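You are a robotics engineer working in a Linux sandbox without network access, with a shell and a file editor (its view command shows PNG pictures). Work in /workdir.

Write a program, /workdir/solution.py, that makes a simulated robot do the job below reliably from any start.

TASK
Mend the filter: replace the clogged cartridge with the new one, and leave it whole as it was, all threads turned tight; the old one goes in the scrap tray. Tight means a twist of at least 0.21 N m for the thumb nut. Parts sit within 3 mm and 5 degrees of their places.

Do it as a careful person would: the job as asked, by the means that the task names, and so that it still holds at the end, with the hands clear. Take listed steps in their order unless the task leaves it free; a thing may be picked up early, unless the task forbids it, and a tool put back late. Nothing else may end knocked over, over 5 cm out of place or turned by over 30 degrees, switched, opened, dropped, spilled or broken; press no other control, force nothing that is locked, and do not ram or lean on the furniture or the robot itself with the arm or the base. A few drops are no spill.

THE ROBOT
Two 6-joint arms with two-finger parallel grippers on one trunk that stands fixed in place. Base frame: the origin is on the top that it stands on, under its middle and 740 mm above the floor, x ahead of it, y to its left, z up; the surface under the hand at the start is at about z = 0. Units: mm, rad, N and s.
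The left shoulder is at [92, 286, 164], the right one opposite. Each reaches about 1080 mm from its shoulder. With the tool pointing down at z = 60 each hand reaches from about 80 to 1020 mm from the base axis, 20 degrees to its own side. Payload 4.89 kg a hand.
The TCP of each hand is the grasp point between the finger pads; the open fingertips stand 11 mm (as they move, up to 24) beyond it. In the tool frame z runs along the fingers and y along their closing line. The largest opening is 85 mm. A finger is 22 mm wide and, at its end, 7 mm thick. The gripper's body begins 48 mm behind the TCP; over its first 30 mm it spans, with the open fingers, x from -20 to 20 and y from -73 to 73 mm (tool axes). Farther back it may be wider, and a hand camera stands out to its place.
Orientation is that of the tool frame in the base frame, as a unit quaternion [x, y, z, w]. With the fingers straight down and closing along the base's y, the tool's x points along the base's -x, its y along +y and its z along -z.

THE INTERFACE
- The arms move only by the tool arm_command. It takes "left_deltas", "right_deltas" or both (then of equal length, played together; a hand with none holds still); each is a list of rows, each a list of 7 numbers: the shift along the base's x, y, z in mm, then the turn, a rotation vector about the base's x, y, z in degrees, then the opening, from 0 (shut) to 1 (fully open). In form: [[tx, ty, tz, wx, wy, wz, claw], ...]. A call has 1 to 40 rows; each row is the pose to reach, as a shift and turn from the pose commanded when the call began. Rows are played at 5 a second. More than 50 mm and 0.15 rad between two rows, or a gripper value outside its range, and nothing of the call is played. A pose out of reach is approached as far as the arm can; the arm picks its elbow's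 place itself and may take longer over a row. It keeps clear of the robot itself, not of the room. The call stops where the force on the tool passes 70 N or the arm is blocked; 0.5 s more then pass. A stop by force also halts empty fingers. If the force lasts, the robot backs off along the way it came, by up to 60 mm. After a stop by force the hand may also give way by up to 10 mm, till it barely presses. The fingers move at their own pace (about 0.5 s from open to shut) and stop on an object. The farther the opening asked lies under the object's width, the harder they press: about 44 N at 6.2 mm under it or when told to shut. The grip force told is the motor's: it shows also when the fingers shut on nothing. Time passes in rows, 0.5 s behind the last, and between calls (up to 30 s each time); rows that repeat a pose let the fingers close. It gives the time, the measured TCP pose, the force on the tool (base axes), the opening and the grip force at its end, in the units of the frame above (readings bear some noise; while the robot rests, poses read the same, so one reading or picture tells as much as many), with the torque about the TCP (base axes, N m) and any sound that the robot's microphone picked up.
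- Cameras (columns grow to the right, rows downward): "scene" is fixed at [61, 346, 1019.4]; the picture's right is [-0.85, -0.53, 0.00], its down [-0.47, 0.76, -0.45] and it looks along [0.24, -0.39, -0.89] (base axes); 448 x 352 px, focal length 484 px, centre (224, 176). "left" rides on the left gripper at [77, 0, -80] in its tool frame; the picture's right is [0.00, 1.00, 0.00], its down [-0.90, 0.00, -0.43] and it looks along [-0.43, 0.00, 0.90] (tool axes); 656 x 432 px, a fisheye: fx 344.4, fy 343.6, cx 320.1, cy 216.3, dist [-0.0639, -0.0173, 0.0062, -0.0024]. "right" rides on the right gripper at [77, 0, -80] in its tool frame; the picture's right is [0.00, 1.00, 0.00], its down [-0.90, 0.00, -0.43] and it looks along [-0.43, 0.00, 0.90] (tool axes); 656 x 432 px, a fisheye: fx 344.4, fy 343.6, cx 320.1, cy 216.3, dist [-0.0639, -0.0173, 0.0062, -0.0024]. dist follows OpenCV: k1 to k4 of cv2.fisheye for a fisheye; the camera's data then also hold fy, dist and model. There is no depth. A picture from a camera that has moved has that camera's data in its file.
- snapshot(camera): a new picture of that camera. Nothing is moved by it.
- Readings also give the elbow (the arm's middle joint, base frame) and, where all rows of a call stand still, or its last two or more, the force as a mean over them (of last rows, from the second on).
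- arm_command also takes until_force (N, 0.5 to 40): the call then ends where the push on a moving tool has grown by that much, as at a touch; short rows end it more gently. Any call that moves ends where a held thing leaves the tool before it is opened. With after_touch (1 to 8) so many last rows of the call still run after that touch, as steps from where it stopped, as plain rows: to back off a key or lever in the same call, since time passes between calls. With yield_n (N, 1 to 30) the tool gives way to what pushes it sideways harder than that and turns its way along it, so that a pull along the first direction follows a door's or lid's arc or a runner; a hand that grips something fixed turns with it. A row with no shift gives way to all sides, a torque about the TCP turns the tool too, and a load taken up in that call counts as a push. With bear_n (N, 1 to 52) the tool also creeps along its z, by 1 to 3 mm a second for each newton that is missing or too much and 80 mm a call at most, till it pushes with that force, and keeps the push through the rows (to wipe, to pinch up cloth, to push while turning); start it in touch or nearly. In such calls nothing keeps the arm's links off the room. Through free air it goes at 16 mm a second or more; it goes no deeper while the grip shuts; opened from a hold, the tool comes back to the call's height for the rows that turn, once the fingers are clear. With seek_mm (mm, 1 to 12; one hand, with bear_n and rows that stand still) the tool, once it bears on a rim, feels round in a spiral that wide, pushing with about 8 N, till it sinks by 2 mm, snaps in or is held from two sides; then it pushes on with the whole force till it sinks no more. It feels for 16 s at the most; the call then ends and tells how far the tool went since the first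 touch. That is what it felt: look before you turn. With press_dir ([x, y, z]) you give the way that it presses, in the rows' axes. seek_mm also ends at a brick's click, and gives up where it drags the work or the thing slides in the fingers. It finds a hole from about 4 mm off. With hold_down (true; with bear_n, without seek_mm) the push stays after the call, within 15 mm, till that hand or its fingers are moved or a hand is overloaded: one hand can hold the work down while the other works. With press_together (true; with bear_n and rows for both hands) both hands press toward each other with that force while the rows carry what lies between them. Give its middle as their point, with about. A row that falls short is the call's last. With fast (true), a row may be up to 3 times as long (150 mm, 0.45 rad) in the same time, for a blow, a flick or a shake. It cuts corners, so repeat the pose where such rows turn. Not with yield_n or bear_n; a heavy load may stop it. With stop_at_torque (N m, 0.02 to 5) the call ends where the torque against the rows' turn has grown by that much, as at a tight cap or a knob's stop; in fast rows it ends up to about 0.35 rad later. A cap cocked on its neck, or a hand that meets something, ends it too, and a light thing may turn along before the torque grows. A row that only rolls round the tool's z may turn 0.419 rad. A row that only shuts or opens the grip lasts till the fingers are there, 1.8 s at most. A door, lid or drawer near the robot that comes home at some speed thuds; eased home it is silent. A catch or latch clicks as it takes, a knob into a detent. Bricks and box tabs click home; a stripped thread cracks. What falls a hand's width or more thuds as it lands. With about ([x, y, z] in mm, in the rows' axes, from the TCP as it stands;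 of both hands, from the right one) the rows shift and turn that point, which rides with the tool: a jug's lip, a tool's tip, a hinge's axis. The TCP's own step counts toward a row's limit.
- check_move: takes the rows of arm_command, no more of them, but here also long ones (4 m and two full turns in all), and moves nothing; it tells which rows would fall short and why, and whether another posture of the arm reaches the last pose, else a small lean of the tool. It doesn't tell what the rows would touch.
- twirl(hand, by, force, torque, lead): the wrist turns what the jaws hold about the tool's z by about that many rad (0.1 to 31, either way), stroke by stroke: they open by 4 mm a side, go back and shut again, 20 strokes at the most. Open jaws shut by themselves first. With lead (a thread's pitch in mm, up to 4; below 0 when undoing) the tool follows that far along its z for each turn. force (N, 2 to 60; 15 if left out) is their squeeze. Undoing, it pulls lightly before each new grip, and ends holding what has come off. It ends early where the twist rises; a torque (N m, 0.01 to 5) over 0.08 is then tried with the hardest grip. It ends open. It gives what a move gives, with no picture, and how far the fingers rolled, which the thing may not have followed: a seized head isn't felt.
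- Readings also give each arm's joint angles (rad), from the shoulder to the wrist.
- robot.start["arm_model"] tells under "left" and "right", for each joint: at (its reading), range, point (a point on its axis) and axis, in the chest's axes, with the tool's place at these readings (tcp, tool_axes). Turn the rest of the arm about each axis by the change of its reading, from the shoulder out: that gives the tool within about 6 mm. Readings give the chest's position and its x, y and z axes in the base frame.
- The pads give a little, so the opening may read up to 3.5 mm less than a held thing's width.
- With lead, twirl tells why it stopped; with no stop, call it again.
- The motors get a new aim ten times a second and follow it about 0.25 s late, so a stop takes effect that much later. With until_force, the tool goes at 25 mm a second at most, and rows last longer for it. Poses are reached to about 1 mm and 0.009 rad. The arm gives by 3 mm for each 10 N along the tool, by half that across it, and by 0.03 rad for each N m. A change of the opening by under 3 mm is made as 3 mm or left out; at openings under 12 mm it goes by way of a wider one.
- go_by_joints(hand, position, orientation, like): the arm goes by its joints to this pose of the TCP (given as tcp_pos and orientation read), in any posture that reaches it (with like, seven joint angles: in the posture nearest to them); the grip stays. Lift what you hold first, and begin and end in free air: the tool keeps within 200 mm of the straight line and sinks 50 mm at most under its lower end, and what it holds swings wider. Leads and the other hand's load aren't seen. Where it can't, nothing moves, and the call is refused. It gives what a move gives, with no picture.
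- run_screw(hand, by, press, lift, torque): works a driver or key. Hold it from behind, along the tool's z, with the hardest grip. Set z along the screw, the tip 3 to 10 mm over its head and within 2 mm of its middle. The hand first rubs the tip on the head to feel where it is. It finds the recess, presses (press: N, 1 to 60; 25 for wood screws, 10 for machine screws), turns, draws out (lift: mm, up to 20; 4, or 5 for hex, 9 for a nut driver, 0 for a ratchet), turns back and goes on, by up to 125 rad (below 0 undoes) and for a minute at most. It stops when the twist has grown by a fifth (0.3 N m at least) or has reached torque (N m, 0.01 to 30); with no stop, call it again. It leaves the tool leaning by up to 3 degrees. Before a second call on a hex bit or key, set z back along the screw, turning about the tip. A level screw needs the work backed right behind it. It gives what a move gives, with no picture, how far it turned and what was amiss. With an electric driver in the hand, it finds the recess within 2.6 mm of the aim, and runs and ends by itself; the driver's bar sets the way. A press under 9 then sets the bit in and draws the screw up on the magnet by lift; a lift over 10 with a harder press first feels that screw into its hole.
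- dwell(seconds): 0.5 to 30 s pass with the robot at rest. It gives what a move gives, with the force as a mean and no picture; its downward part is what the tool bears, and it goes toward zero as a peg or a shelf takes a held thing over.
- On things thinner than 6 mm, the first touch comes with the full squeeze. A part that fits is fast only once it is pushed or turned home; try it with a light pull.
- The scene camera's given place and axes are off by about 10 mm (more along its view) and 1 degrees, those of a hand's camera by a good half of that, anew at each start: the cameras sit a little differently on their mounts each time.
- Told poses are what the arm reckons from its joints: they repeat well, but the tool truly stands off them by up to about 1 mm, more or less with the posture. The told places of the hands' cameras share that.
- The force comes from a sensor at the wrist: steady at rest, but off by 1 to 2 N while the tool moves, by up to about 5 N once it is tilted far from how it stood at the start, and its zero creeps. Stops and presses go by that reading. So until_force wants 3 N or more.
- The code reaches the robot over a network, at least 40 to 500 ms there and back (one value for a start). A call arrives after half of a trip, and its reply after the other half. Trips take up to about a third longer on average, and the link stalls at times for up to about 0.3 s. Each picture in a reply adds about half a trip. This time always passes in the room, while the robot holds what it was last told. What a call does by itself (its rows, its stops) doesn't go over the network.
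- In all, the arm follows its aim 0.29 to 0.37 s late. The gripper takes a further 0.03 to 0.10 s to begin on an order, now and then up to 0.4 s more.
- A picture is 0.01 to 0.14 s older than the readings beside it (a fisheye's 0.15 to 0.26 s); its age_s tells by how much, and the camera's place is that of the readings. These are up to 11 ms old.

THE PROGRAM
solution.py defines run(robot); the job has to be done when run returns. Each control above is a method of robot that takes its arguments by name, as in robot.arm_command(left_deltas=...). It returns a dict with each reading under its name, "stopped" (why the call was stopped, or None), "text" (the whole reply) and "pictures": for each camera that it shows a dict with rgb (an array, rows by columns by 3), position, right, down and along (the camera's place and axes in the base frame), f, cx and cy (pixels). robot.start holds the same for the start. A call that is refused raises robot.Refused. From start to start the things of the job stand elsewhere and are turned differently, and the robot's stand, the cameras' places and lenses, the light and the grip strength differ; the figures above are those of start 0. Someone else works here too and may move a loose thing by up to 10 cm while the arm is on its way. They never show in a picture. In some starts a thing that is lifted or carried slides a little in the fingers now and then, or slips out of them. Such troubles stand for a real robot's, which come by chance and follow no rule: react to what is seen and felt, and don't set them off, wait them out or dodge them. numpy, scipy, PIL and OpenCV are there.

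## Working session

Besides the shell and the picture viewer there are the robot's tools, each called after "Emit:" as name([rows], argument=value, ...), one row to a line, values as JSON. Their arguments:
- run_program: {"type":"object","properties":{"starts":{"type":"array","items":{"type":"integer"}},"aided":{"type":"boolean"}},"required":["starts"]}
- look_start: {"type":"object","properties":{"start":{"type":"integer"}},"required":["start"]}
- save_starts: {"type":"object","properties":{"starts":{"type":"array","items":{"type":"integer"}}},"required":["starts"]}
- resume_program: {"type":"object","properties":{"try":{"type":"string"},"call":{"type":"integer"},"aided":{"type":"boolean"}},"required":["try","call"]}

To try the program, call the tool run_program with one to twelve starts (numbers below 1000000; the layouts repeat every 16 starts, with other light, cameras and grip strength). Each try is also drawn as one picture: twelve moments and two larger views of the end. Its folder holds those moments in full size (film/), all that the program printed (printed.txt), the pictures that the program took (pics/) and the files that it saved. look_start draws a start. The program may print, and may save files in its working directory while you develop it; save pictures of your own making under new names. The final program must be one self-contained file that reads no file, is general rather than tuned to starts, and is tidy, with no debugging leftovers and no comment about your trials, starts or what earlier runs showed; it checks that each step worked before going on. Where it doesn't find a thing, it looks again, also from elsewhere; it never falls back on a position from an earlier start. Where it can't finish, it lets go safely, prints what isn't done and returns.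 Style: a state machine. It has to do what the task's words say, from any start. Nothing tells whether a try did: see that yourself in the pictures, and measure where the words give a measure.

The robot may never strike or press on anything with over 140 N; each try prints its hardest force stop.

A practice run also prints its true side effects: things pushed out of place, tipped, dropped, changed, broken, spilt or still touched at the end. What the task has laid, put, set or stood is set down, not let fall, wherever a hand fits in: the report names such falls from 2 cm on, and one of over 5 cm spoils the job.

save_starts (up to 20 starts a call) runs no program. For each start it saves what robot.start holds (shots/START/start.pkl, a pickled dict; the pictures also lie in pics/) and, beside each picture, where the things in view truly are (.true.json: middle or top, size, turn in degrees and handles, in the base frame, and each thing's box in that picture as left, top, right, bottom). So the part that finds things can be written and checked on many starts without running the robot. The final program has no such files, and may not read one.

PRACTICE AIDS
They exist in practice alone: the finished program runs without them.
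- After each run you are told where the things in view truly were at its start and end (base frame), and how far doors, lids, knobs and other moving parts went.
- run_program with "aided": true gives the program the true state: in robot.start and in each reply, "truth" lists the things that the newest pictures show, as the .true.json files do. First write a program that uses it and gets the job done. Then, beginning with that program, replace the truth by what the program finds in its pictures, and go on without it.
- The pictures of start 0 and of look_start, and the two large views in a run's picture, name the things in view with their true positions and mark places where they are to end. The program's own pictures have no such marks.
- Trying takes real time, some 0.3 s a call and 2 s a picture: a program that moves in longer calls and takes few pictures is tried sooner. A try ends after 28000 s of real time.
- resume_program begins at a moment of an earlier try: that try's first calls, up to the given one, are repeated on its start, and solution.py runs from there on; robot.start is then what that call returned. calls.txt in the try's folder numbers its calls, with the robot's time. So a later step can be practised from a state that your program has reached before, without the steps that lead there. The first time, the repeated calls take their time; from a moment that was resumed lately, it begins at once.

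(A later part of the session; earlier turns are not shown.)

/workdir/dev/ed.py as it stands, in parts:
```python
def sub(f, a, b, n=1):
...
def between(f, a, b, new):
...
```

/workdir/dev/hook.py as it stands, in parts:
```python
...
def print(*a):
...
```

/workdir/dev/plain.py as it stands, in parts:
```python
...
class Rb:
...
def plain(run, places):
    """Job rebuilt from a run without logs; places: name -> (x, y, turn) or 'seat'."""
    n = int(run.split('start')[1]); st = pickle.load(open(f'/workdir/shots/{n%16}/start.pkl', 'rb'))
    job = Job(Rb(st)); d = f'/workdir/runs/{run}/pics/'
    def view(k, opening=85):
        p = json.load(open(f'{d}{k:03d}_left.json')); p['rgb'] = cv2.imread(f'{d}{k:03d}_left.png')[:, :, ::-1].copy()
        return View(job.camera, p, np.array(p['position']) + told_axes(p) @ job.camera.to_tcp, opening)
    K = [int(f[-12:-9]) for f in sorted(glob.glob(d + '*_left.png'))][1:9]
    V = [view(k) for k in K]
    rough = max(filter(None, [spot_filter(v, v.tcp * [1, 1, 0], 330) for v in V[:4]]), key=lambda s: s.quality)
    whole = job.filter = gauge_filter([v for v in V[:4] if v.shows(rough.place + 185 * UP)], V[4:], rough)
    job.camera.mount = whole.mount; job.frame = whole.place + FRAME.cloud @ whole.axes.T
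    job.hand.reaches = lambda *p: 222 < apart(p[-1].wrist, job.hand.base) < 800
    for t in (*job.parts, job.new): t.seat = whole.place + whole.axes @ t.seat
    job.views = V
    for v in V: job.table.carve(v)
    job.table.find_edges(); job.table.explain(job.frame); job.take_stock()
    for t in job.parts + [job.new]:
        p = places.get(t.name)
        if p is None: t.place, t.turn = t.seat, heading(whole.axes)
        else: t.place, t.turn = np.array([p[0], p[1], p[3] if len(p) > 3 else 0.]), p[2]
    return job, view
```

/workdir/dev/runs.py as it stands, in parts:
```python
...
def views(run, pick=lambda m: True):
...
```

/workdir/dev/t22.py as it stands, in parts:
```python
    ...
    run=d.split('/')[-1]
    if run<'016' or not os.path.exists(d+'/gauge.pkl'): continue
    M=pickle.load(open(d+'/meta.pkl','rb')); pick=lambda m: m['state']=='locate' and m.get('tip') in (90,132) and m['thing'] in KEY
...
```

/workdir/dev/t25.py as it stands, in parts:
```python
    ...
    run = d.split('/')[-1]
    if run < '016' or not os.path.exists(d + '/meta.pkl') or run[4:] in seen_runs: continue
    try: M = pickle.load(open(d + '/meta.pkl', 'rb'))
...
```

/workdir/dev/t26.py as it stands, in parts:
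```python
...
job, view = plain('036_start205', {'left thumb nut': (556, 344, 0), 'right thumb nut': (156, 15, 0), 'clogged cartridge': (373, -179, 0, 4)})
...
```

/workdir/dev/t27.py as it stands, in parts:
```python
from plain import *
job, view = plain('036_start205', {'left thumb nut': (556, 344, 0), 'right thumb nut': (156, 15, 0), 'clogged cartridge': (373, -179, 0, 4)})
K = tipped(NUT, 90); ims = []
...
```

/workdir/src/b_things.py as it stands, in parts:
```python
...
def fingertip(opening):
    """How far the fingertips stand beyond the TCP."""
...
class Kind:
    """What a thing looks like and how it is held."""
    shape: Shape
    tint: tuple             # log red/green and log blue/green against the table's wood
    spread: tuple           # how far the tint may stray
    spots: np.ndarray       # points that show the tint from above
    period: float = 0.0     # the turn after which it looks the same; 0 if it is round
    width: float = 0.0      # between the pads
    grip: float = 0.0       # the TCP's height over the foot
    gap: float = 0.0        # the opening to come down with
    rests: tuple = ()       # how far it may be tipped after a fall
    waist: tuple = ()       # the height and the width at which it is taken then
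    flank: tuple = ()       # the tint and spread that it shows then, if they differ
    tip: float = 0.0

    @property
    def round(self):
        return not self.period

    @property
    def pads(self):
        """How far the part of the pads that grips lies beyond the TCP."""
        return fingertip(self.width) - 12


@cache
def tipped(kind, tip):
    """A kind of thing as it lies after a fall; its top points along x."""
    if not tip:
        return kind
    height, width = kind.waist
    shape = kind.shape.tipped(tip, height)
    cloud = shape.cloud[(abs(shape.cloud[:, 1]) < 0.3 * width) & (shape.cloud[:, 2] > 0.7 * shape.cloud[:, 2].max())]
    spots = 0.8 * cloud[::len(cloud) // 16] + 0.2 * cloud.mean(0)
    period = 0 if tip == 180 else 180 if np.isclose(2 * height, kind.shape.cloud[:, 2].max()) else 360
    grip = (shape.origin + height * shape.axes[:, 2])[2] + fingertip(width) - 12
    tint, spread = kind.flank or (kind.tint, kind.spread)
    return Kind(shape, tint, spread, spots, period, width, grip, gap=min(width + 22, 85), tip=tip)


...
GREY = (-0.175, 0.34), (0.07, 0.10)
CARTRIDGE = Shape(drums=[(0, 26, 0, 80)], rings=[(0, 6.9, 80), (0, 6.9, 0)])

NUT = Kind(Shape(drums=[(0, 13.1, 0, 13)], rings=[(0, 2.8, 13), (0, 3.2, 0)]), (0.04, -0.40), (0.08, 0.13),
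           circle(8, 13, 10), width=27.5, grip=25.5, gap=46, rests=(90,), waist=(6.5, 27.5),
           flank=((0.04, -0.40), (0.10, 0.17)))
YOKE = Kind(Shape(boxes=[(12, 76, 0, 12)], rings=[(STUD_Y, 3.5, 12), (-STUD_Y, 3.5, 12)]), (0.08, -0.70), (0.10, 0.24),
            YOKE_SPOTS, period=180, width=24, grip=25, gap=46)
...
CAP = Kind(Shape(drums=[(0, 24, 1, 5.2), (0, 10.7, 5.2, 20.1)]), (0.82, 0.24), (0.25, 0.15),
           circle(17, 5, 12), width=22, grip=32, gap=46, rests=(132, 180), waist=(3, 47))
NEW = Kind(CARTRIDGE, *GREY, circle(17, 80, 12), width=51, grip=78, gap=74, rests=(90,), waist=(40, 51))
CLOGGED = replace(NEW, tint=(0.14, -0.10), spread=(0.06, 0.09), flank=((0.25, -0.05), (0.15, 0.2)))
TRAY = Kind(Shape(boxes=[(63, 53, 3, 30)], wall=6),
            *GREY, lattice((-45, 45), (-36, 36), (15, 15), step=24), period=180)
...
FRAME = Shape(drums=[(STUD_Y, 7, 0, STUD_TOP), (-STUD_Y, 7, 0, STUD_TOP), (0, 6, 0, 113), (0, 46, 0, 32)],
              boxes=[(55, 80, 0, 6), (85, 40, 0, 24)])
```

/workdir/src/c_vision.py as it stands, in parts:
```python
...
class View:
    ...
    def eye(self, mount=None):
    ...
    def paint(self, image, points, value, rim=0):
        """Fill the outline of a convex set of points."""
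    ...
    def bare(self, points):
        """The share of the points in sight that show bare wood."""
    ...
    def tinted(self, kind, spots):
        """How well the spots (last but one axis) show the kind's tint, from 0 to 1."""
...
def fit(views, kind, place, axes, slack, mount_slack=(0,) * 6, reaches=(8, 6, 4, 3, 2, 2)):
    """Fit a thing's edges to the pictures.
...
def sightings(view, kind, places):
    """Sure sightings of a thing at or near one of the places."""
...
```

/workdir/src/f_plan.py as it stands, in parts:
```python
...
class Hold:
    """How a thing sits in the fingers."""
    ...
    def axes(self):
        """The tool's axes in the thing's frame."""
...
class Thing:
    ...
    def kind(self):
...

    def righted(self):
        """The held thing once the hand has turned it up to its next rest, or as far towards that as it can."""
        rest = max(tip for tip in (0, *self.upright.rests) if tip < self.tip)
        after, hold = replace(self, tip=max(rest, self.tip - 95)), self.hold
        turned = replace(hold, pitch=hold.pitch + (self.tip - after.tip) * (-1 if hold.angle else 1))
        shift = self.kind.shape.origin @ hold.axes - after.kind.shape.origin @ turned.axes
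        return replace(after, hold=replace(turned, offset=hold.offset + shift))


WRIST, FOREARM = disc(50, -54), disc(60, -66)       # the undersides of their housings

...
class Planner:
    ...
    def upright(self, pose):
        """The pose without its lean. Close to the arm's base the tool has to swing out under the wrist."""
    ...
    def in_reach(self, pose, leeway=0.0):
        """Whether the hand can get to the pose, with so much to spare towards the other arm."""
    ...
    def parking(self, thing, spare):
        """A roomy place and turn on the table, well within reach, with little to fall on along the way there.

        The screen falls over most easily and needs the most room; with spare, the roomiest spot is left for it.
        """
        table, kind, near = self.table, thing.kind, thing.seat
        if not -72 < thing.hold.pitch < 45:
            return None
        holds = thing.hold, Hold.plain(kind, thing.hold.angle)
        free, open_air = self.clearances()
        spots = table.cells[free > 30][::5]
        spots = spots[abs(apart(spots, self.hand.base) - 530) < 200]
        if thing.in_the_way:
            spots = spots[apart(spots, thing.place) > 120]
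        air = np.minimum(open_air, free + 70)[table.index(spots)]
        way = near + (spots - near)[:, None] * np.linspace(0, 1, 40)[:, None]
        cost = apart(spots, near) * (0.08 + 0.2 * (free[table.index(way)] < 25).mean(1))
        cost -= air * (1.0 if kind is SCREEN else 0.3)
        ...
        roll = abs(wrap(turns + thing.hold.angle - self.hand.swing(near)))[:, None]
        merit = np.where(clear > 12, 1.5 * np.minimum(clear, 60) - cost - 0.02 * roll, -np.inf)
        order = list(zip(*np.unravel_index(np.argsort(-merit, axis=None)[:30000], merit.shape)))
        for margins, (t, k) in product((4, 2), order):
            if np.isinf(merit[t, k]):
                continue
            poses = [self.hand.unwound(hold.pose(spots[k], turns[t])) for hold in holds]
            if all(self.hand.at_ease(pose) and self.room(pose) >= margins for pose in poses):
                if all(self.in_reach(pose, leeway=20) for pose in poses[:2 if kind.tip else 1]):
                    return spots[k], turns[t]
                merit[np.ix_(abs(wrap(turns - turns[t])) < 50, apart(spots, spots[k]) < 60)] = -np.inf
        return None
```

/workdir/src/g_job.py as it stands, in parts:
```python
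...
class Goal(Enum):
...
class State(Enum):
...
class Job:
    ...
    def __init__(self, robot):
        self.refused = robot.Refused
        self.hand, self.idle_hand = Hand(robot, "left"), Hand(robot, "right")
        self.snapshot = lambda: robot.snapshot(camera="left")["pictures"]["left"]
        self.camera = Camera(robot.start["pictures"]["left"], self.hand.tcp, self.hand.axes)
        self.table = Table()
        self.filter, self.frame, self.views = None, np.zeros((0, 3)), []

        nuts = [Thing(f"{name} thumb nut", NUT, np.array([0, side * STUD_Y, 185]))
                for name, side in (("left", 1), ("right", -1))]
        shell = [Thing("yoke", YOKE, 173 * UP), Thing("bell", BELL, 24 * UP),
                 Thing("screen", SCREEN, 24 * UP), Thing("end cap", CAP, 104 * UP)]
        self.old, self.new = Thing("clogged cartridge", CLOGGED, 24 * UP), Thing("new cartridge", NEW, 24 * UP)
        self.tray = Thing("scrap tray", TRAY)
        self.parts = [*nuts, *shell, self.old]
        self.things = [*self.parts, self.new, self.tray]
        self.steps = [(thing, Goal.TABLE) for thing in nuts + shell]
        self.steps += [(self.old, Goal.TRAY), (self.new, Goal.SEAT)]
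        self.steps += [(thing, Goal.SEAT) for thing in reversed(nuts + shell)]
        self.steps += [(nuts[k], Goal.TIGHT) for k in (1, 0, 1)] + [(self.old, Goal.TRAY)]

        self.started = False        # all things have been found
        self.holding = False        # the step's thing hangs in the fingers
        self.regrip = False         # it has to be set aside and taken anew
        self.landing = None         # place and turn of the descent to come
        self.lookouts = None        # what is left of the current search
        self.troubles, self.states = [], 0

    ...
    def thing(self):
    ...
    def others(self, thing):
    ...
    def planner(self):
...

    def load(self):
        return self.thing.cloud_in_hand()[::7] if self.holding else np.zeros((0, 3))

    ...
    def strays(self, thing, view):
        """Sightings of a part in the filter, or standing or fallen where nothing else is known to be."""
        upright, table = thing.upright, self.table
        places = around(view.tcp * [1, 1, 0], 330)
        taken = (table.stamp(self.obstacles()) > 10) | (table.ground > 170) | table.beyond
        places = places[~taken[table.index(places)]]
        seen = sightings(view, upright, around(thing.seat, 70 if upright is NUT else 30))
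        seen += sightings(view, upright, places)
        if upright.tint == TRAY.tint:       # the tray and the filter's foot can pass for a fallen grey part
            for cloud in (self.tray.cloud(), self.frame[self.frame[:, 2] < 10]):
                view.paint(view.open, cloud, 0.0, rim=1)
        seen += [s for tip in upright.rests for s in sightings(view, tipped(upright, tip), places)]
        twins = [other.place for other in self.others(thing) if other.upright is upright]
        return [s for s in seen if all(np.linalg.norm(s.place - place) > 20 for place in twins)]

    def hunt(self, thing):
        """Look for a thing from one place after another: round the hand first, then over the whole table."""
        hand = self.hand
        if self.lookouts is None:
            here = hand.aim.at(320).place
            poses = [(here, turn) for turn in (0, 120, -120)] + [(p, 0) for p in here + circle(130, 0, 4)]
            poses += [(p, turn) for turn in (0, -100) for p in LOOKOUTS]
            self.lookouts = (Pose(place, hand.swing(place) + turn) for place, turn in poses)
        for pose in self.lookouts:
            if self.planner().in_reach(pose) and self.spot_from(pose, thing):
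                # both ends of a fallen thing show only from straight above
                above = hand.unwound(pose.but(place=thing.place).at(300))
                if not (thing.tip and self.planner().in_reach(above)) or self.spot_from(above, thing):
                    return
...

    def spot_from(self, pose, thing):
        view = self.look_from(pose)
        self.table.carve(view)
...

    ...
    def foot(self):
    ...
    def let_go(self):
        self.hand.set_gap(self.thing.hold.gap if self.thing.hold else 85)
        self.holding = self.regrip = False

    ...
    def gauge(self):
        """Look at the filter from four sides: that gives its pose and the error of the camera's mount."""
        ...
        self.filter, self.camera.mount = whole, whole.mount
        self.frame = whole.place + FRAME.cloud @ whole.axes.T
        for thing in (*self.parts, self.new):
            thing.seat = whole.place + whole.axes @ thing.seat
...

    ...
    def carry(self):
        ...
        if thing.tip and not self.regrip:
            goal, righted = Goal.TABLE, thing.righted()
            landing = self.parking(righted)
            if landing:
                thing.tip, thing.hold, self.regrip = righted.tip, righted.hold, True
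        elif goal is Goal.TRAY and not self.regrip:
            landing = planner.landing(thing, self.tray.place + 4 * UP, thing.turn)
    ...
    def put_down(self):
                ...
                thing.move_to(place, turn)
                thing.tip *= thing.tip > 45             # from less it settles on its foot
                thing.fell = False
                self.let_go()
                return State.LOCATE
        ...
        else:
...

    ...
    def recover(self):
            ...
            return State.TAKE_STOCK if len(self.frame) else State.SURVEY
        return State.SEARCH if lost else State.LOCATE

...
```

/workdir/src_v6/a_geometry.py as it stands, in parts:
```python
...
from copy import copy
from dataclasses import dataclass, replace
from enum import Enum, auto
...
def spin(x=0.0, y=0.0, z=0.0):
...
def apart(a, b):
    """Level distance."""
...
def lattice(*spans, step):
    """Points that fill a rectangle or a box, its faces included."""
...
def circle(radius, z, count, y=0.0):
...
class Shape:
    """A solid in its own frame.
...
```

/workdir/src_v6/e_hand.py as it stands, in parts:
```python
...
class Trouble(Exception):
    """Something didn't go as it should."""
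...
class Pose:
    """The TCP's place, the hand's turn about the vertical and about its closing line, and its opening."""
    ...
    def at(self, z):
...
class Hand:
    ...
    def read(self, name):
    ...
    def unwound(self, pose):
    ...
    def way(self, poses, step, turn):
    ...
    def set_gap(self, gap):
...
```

View /tmp/m.png

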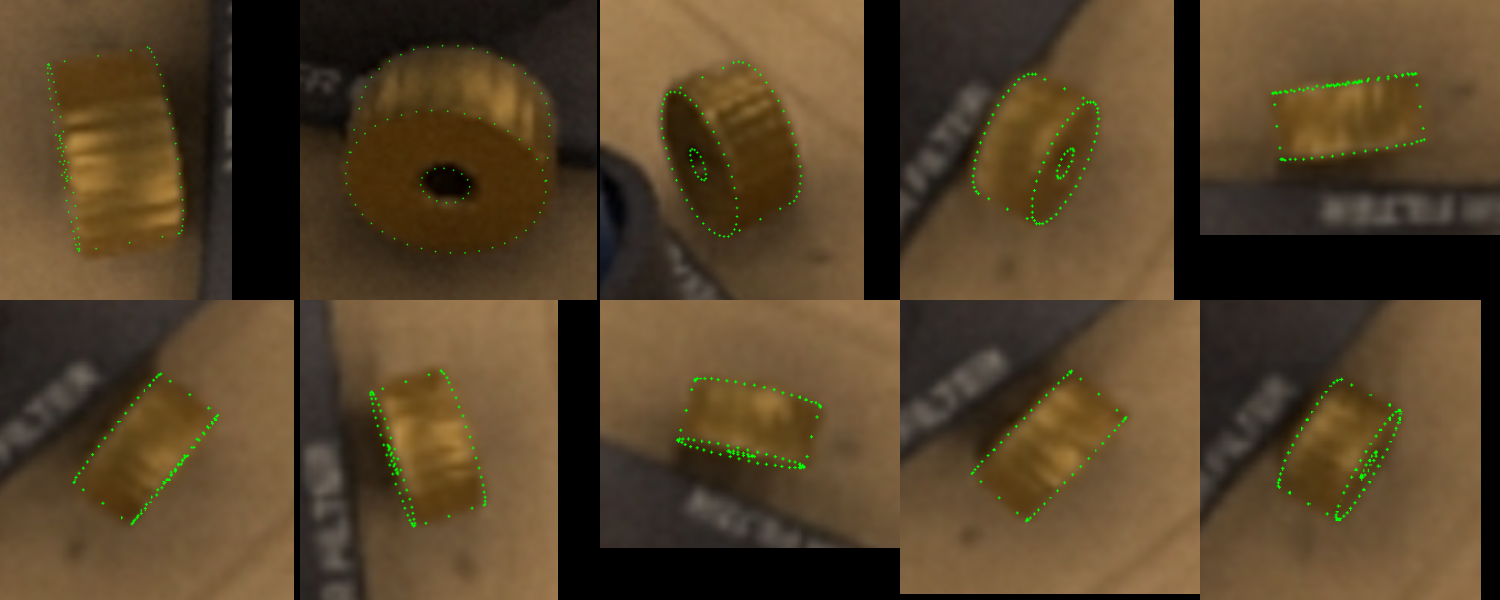

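```bash
cd /workdir; rm -rf src_v7; cp -r src src_v7; cd dev; python3 - <<'E'
from ed import *
sub('b_things.py','''    flank: tuple = ()       # the tint and spread that it shows then, if they differ
''','''    flank: tuple = ()       # the tint and spread that it shows then, if they differ
    settles: float = 0.0    # the tip from which it settles on its foot by itself
''')
sub('b_things.py','''        return fingertip(self.width) - 12

''','''        return fingertip(self.width) - 12

    def resembles(self, other):
        return np.linalg.norm(np.subtract(self.tint, other.tint) / np.add(self.spread, other.spread)) < 1.5

''')
sub('b_things.py','flank=((0.04, -0.40), (0.10, 0.17)))','flank=((0.04, -0.35), (0.10, 0.15)), settles=45)')
sub('b_things.py','rests=(132, 180), waist=(3, 47))','rests=(132, 180), waist=(3, 47), settles=60)')
sub('b_things.py','''              boxes=[(55, 80, 0, 6), (85, 40, 0, 24)])
''','''              boxes=[(55, 80, 0, 6)])
NOZZLES = lattice((46, 85), (-40, 40), (0, 24), step=4)     # on one side of the frame or the other
''')
between('f_plan.py','    def righted(self):','WRIST, FOREARM','''    def rightings(self):
        """The held thing as the hand may turn it up: to its next rest, or far enough to settle on its foot."""
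        rest, hold = max(tip for tip in (0, *self.upright.rests) if tip < self.tip), self.hold
        for tip in np.arange(rest, max(rest, self.upright.settles) + 1, 15):
            after = replace(self, tip=tip)
            turned = replace(hold, pitch=hold.pitch + (self.tip - tip) * (-1 if hold.angle else 1))
            shift = self.kind.shape.origin @ hold.axes - after.kind.shape.origin @ turned.axes
            yield replace(after, hold=replace(turned, offset=hold.offset + shift))

    @property
    def settled_tip(self):
        return self.tip if self.tip > self.upright.settles else 0.0


''')
sub('f_plan.py','''        holds = thing.hold, Hold.plain(kind, thing.hold.angle)
''','''        holds = thing.hold, Hold.plain(tipped(thing.upright, thing.settled_tip), thing.hold.angle)
''')
sub('f_plan.py','poses[:2 if kind.tip else 1]','poses[:2 if thing.settled_tip else 1]')
sub('g_job.py','''            goal, righted = Goal.TABLE, thing.righted()
            landing = self.parking(righted)
            if landing:
                thing.tip, thing.hold, self.regrip = righted.tip, righted.hold, True
''','''            goal, landing = Goal.TABLE, self.right(thing)
''')
sub('g_job.py','''    def load(self):
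''','''    def right(self, thing):
        """Where the fallen thing in the fingers can be stood up; from then on it counts as turned that way."""
        for righted in thing.rightings():
            landing = self.parking(righted)
            if landing:
                thing.tip, thing.hold, self.regrip = righted.tip, righted.hold, True
                return landing
        return None

    def load(self):
''')
sub('g_job.py','''                thing.tip *= thing.tip > 45             # from less it settles on its foot
                thing.fell = False
''','''                thing.tip, thing.fell = thing.settled_tip, False
''')
sub('g_job.py','''        self.filter, self.frame, self.views = None, np.zeros((0, 3)), []
''','''        self.filter, self.frame, self.nozzles, self.views = None, np.zeros((0, 3)), None, []
''')
sub('g_job.py','''        self.frame = whole.place + FRAME.cloud @ whole.axes.T
''','''        sides = [whole.place + (NOZZLES * [side, 1, 1]) @ whole.axes.T for side in (-1, 1)]
        self.nozzles = min(sides, key=lambda points: sum(view.bare(points) for view in near))
        self.frame = np.vstack([whole.place + FRAME.cloud @ whole.axes.T, self.nozzles])
''')
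between('g_job.py','''        seen += sightings(view, upright, places)
''','    def hunt(self','''        for kind, cloud in [(NUT, self.nozzles), *((other.kind, other.cloud()) for other in self.others(thing))]:
            if kind.resembles(upright) and kind is not TRAY:
                view.paint(view.open, cloud, 0.0, rim=2)
        seen += sightings(view, upright, places)
        if upright.resembles(TRAY):         # the tray and the filter's foot can pass for a fallen grey part
            for cloud in (self.tray.cloud(), self.frame[self.frame[:, 2] < 10]):
                view.paint(view.open, cloud, 0.0, rim=1)
        return seen + [s for tip in upright.rests for s in sightings(view, tipped(upright, tip), places)]

''')
between('g_job.py','''            if self.planner().in_reach(pose) and self.spot_from(pose, thing):
''','    def spot_from(','''            if self.planner().in_reach(pose) and self.spot_from(pose, thing) and self.confirms(thing):
                return
        raise Trouble(f"the {thing.name} is nowhere to be seen")

    def confirms(self, thing):
        """Whether a fallen thing shows at the same place from straight above, where both its ends are in sight."""
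        for _ in range(3):
            above = self.hand.unwound(Pose(thing.place, self.hand.aim.yaw).at(300))
            if not (thing.tip and self.planner().in_reach(above)):
                return True
            if not self.spot_from(above, thing):
                return False
            if apart(thing.place, above.place) < 12:
                return True
        return False

''')
sub('g_job.py','''        self.hand.set_gap(self.thing.hold.gap if self.thing.hold else 85)
''','''        if self.hand.read("opening") > 3:       # fingers shut on nothing stay shut, lest they catch on something
            self.hand.set_gap(self.thing.hold.gap if self.thing.hold else 85)
''')
sub('g_job.py','return State.SEARCH if lost else State.LOCATE','return State.SEARCH if lost or self.thing.tip else State.LOCATE')
for f in ('plain.py','rebuild.py'):
    s=open(f).read()
    s=s.replace("job.frame = whole.place + FRAME.cloud @ whole.axes.T","job.nozzles = whole.place + NOZZLES @ whole.axes.T; job.frame = np.vstack([whole.place + FRAME.cloud @ whole.axes.T, job.nozzles])")
    open(f,'w').write(s)
E
grep -n "righted()" *.py | head; python3 t26.py | head -29
```

```text
353 [(0.0, [241.0, 61.0, 0.0], 0, 0.38, 0.75, 6), (90, [241.0, 62.0, 0.0], 10, 0.55, 0.87, 20)]
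356 []
359 [(0.0, [299.0, 25.0, 185.0], 0, 0.42, 0.82, 7), (90, [241.0, 63.0, 0.0], 8, 0.47, 0.88, 20)]
362 []
366 [(0.0, [237.0, 62.0, 0.0], 0, 0.39, 0.53, 7), (90, [240.0, 63.0, 0.0], 9, 0.55, 0.88, 33)]
369 [(90, [241.0, 61.0, 0.0], 9, 0.59, 0.88, 31), (90, [560.0, -142.0, 0.0], -1, 0.44, 0.57, 5)]
372 [(0.0, [310.0, 34.0, 185.0], 0, 0.37, 0.5, 4), (90, [241.0, 61.0, 0.0], 11, 0.51, 0.94, 11)]
375 [(0.0, [297.0, 44.0, 185.0], 0, 0.38, 0.67, 7), (90, [240.0, 62.0, 0.0], 18, 0.48, 0.85, 11)]
378 [(90, [602.0, 62.0, 0.0], 12, 0.41, 0.66, 14)]
382 [(0.0, [301.0, 28.0, 185.0], 0, 0.37, 0.71, 6), (0.0, [241.0, 63.0, 0.0], 0, 0.38, 0.71, 6), (90, [241.0, 62.0, 0.0], 8, 0.51, 0.88, 21)]
385 []
394 []
397 [(90, [242.0, 61.0, 0.0], 12, 0.55, 0.87, 26)]
400 []
403 [(0.0, [304.0, 32.0, 185.0], 0, 0.37, 0.66, 6), (0.0, [237.0, 62.0, 0.0], 0, 0.38, 0.55, 7), (90, [241.0, 62.0, 0.0], 8, 0.5, 0.88, 19)]
406 []
415 [(90, [241.0, 75.0, 0.0], 157, 0.39, 0.56, 5)]
419 [(0.0, [236.0, 60.0, 0.0], 0, 0.41, 0.51, 9), (90, [241.0, 62.0, 0.0], 9, 0.62, 0.88, 31), (90, [567.0, -226.0, 0.0], 12, 0.37, 0.71, 5)]
427 [(90, [241.0, 61.0, 0.0], 11, 0.52, 0.92, 15), (90, [550.0, -165.0, 0.0], 16, 0.4, 0.57, 13)]
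430 [(90, [241.0, 61.0, 0.0], 12, 0.53, 0.93, 14), (90, [559.0, -211.0, 0.0], 16, 0.42, 0.59, 6)]
433 [(90, [240.0, 62.0, 0.0], 15, 0.57, 0.88, 27)]
436 [(90, [554.0, -220.0, 0.0], 24, 0.42, 0.57, 12)]
445 [(90, [240.0, 63.0, 0.0], 5, 0.55, 0.84, 10)]
467 [(0.0, [310.0, 34.0, 185.0], 0, 0.38, 0.52, 5), (90, [241.0, 61.0, 0.0], 11, 0.54, 0.92, 17), (90, [552.0, -139.0, 0.0], 0, 0.45, 0.56, 7)]
471 [(0.0, [237.0, 62.0, 0.0], 0, 0.4, 0.53, 6), (90, [241.0, 62.0, 0.0], 10, 0.62, 0.88, 19), (90, [559.0, -141.0, 0.0], -1, 0.39, 0.6, 1)]
485 []
488 [(90, [242.0, 62.0, 0.0], 12, 0.58, 0.86, 30)]
494 [(0.0, [238.0, 61.0, 0.0], 0, 0.41, 0.57, 9), (90, [241.0, 61.0, 0.0], 8, 0.5, 0.92, 20)]
498 [(0.0, [242.0, 61.0, 0.0], 0, 0.37, 0.6, 7), (90, [238.0, 65.0, 0.0], 164, 0.36, 0.73, 16)]
```

```bash
cd /workdir/dev; cat > t28.py <<'E'
from runs import *
import os
done=set(); Q={}
for d in sorted(glob.glob('/workdir/runs/0[1-3]*'), reverse=True):
    run=d.split('/')[-1]
    if run<'020' or run[4:] in done or not os.path.exists(d+'/gauge.pkl'): continue
    M=pickle.load(open(d+'/meta.pkl','rb'))
    if M[4]['state']!='gauge' or M[8]['state']=='survey': continue
    done.add(run[4:])
    mount,place,axes=pickle.load(open(d+'/gauge.pkl','rb'))
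    V=views(run, lambda m: m['state']=='gauge' or m['state']=='locate' and (m['thing']=='yoke' or 'nut' in m['thing']) and not m.get('tip') )
    near=[v for v in V if v.m['state']=='gauge'][:4]
    b=[round(float(sum(v.bare(place+(NOZZLES*[s,1,1])@axes.T) for v in near)),2) for s in (-1,1)]
    ghost=[]
    for v in V:
        if v.m['thing']=='yoke' and v.m['state']=='locate' and v.m['place'][2]>100:
            for s in (1,-1):
                for z in (185,191.5):
                    f=fit([v],NUT,place+axes@[0,62*s,z],np.eye(3),(6,6,0,0,0,0)); ghost.append((round(float(f.quality),2),round(float(f.tinted),2)))
    for v in V:
        if 'nut' in v.m['thing'] and v.m['state']=='locate':
            for r in (13.1,13.4,13.7):
                K=replace(NUT,shape=Shape(drums=[(0,r,0,13)],rings=NUT.shape.rings))
                f=fit([v],K,v.m['place'],np.eye(3),(6,6,0,0,0,0)); Q.setdefault((r,v.m['place'][2]>100),[]).append(f.quality)
    print(run,b,max(ghost,default=None),end=' | ',flush=True)
print()
for k in sorted(Q): print(k,len(Q[k]),np.percentile(Q[k],[2,10,50]).round(2))
E
python3 t28.py & cat > t29.py <<'E'
from plain import *
job, view = plain('036_start205', {'left thumb nut': (556, 344, 0), 'right thumb nut': (156, 15, 0), 'clogged cartridge': (373, -179, 0, 4)})
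for r in (13.1,13.4,13.7,14):
    K = tipped(replace(NUT,shape=Shape(drums=[(0,r,0,13)],rings=NUT.shape.rings)), 90)
    print(r,[round(float(fit([view(k, 49.5 if k in (390, 423, 441) else 85)], K, np.array([241., 62, 0]), spin(z=10), (6, 6, 0, 0, 0, 3)).quality),2) for k in (390, 423, 441, 353, 366, 369, 419, 433, 471, 403)])
E
python3 t29.py > /tmp/o29; wait; cat /tmp/o29
```

```text
035_start143 [1.82, 1.48] (0.38, 0.06) | 035_start142 [1.76, 1.67] (0.32, 0.11) | 035_start140 [2.01, 1.72] (0.3, 0.07) | 035_start139 [2.08, 1.61] (0.38, 0.08) | 035_start138 [2.1, 1.66] (0.36, 0.1) | 035_start137 [2.08, 1.67] (0.27, 0.13) | 035_start136 [2.09, 1.67] (0.3, 0.14) | 035_start135 [2.12, 1.61] (0.33, 0.05) | 035_start134 [2.1, 1.65] (0.3, 0.1) | 035_start133 [2.01, 1.71] (0.34, 0.15) | 035_start132 [2.15, 1.59] (0.37, 0.02) | 034_start8 [2.09, 1.69] (0.36, 0.05) | 034_start6 [2.08, 1.72] (0.32, 0.1) | 034_start2 [2.06, 1.68] (0.27, 0.12) | 034_start14 [1.92, 1.49] (0.33, 0.03) | 034_start12 [2.06, 1.7] (0.34, 0.09) | 034_start11 [2.06, 1.69] (0.32, 0.07) | 024_start9 [2.04, 1.63] (0.42, 0.15) | 024_start5 [2.18, 1.48] (0.28, 0.12) | 024_start15 [1.91, 1.57] (0.36, 0.03) | 024_start10 [1.94, 1.64] (0.37, 0.05) | 024_start1 [1.99, 1.62] (0.39, 0.03) | 022_start7 [2.05, 1.63] (0.37, 0.09) | 022_start4 [1.94, 1.61] (0.3, 0.05) | 022_start3 [2.1, 1.69] (0.01, 0.0) | 022_start0 [2.13, 1.65] (0.3, 0.05) | 020_start131 [2.11, 1.66] (0.35, 0.04) | 020_start130 [2.08, 1.73] (0.33, 0.11) | 020_start129 [1.99, 1.7] (0.34, 0.05) | 020_start128 [2.13, 1.64] (0.37, 0.06) | 020_start127 [1.99, 1.42] (0.33, 0.02) | 020_start126 [1.96, 1.63] (0.36, 0.07) | 020_start125 [2.1, 1.61] (0.35, 0.03) | 020_start124 [2.06, 1.62] (0.36, 0.05) | 020_start123 [1.85, 1.7] (0.39, 0.35) | 020_start122 [2.05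, 1.63] (0.36, 0.03) | 020_start118 [2.07, 1.54] (0.36, 0.04) | 020_start109 [2.11, 1.63] (0.34, 0.08) | 
(13.1, np.False_) 138 [0.37 0.52 0.71]
(13.1, np.True_) 208 [0.45 0.5  0.6 ]
(13.4, np.False_) 138 [0.39 0.52 0.65]
(13.4, np.True_) 208 [0.48 0.52 0.59]
(13.7, np.False_) 138 [0.35 0.46 0.53]
(13.7, np.True_) 208 [0.44 0.48 0.53]
13.1 [0.4, 0.34, 0.53, 0.55, 0.54, 0.6, 0.63, 0.59, 0.57, 0.55]
13.4 [0.48, 0.52, 0.57, 0.53, 0.56, 0.63, 0.65, 0.61, 0.59, 0.56]
13.7 [0.54, 0.6, 0.6, 0.5, 0.54, 0.64, 0.65, 0.62, 0.59, 0.51]
14 [0.48, 0.61, 0.53, 0.41, 0.52, 0.61, 0.62, 0.59, 0.57, 0.54]
```

```bash
cd /workdir/dev; python3 - <<'E'
from ed import *
sub('a_geometry.py','from dataclasses import dataclass, replace','from dataclasses import dataclass, field, replace')
sub('b_things.py','''    flank: tuple = ()       # the tint and spread that it shows then, if they differ
    settles: float = 0.0    # the tip from which it settles on its foot by itself
''','''    settles: float = 0.0    # the tip from which it settles on its foot by itself
    flank: dict = field(default_factory=dict)       # what looks different from the side
''')
sub('b_things.py','''    height, width = kind.waist
''','''    kind = replace(kind, **kind.flank)
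    height, width = kind.waist
''')
sub('b_things.py','''    tint, spread = kind.flank or (kind.tint, kind.spread)
    return Kind(shape, tint, spread, spots,''','''    return Kind(shape, kind.tint, kind.spread, spots,''')
sub('b_things.py','''NUT = Kind(Shape(drums=[(0, 13.1, 0, 13)], rings=[(0, 2.8, 13), (0, 3.2, 0)]), (0.04, -0.40), (0.08, 0.13),
           circle(8, 13, 10), width=27.5, grip=25.5, gap=46, rests=(90,), waist=(6.5, 27.5),
           flank=((0.04, -0.35), (0.10, 0.15)), settles=45)
''','''NUT = Kind(Shape(drums=[(0, 13.1, 0, 13)], rings=NUT_BORE), (0.04, -0.40), (0.08, 0.13),
           circle(8, 13, 10), width=27.5, grip=25.5, gap=46, rests=(90,), waist=(6.5, 27.5), settles=45,
           flank=dict(shape=Shape(drums=[(0, 13.7, 0, 13)], rings=NUT_BORE), tint=(0.04, -0.35), spread=(0.10, 0.15)))
''')
sub('b_things.py','''CARTRIDGE = Shape(''','''NUT_BORE = [(0, 2.8, 13), (0, 3.2, 0)]
CARTRIDGE = Shape(''')
sub('b_things.py','flank=((0.25, -0.05), (0.15, 0.2)))','flank=dict(tint=(0.25, -0.05), spread=(0.15, 0.2)))')
E
cat > t28.py <<'E'
from runs import *
import os
done=set()
for d in sorted(glob.glob('/workdir/runs/0[1-3]*'), reverse=True):
    run=d.split('/')[-1]
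    if run<'020' or run[4:] in done or not os.path.exists(d+'/gauge.pkl'): continue
    M=pickle.load(open(d+'/meta.pkl','rb'))
    if M[4]['state']!='gauge' or M[8]['state']=='survey': continue
    done.add(run[4:])
    mount,place,axes=pickle.load(open(d+'/gauge.pkl','rb'))
    near=views(run, lambda m: m['state']=='gauge')[:4]
    b=[round(float(sum(v.tinted(NUT, place+(NOZZLES*[s,1,1])@axes.T) for v in near)),2) for s in (-1,1)]
    print(run[9:],b,end=' ',flush=True)
E
python3 t28.py
```

```text
143 [0.31, 0.62] 142 [0.57, 0.59] 140 [0.19, 0.55] 139 [0.18, 0.6] 138 [0.13, 0.6] 137 [0.15, 0.72] 136 [0.2, 0.6] 135 [0.19, 0.77] 134 [0.11, 0.56] 133 [0.2, 0.55] 132 [0.08, 0.61] 8 [0.11, 0.61] 6 [0.17, 0.56] 2 [0.22, 0.6] 14 [0.3, 0.65] 12 [0.2, 0.65] 11 [0.16, 0.52] 9 [0.35, 0.55] 5 [0.22, 0.5] 15 [0.34, 0.62] 10 [0.4, 0.65] 1 [0.27, 0.6] 7 [0.12, 0.57] 4 [0.33, 0.65] 3 [0.29, 0.55] 0 [0.11, 0.51] 131 [0.21, 0.51] 130 [0.26, 0.57] 129 [0.42, 0.6] 128 [0.17, 0.55] 127 [0.08, 0.66] 126 [0.3, 0.7] 125 [0.24, 0.53] 124 [0.15, 0.59] 123 [0.33, 0.57] 122 [0.13, 0.58] 118 [0.13, 0.62] 109 [0.17, 0.52] 
```

```bash
cd /workdir; ls; ls dev; wc -l src/*.py; cat dev/build.sh; cat dev/t28.py
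```

```text
dev
final_v1.py
pics
runs
shots
solution.py
src
src_v1
src_v2
src_v3
src_v4
src_v5
src_v6
src_v7
start0
base.py
blob.py
blob0.py
blob1.py
blob10.py
blob15.py
blob5.py
blob9.py
build.sh
core.py
data.py
dims.py
e1.py
e10.py
e11.py
e2.py
e3.py
e4.py
e5.py
e6.py
e7.py
e8.py
e9.py
ed.py
exp.py
hook.py
inject.py
inject2.py
inject3.py
last.sh
lg.sh
mkresume.py
mont.py
mounts.pkl
plain.py
rebuild.py
res0.pkl
res1.pkl
runs.py
slips.py
stats.py
sum.py
t1.py
t10.py
t11.py
t12.py
t13.py
t14.py
t15.py
t16.py
t17.py
t18.py
t19.py
t2.py
t20.py
t21.py
t22.py
t23.py
t24.py
t25.py
t26.py
t27.py
t28.py
t29.py
t3.py
t4.py
t5.py
t6.py
t7.py
t8.py
t9.py
t9b.py
view.py
vis.py
  129 src/a_geometry.py
   83 src/b_things.py
  260 src/c_vision.py
   59 src/d_table.py
  147 src/e_hand.py
  252 src/f_plan.py
  579 src/g_job.py
 1509 total
#!/bin/bash
cd /workdir
if [ "$1" = final ]; then cat src/[a-z]_*.py > solution.py; else cat src/[a-z]_*.py dev/hook.py $2 > solution.py; fi
python3 -c "import ast;ast.parse(open('solution.py').read())" && wc -l solution.py
from runs import *
import os
done=set()
for d in sorted(glob.glob('/workdir/runs/0[1-3]*'), reverse=True):
    run=d.split('/')[-1]
    if run<'020' or run[4:] in done or not os.path.exists(d+'/gauge.pkl'): continue
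    M=pickle.load(open(d+'/meta.pkl','rb'))
    if M[4]['state']!='gauge' or M[8]['state']=='survey': continue
    done.add(run[4:])
    mount,place,axes=pickle.load(open(d+'/gauge.pkl','rb'))
    near=views(run, lambda m: m['state']=='gauge')[:4]
    b=[round(float(sum(v.tinted(NUT, place+(NOZZLES*[s,1,1])@axes.T) for v in near)),2) for s in (-1,1)]
    print(run[9:],b,end=' ',flush=True)
```

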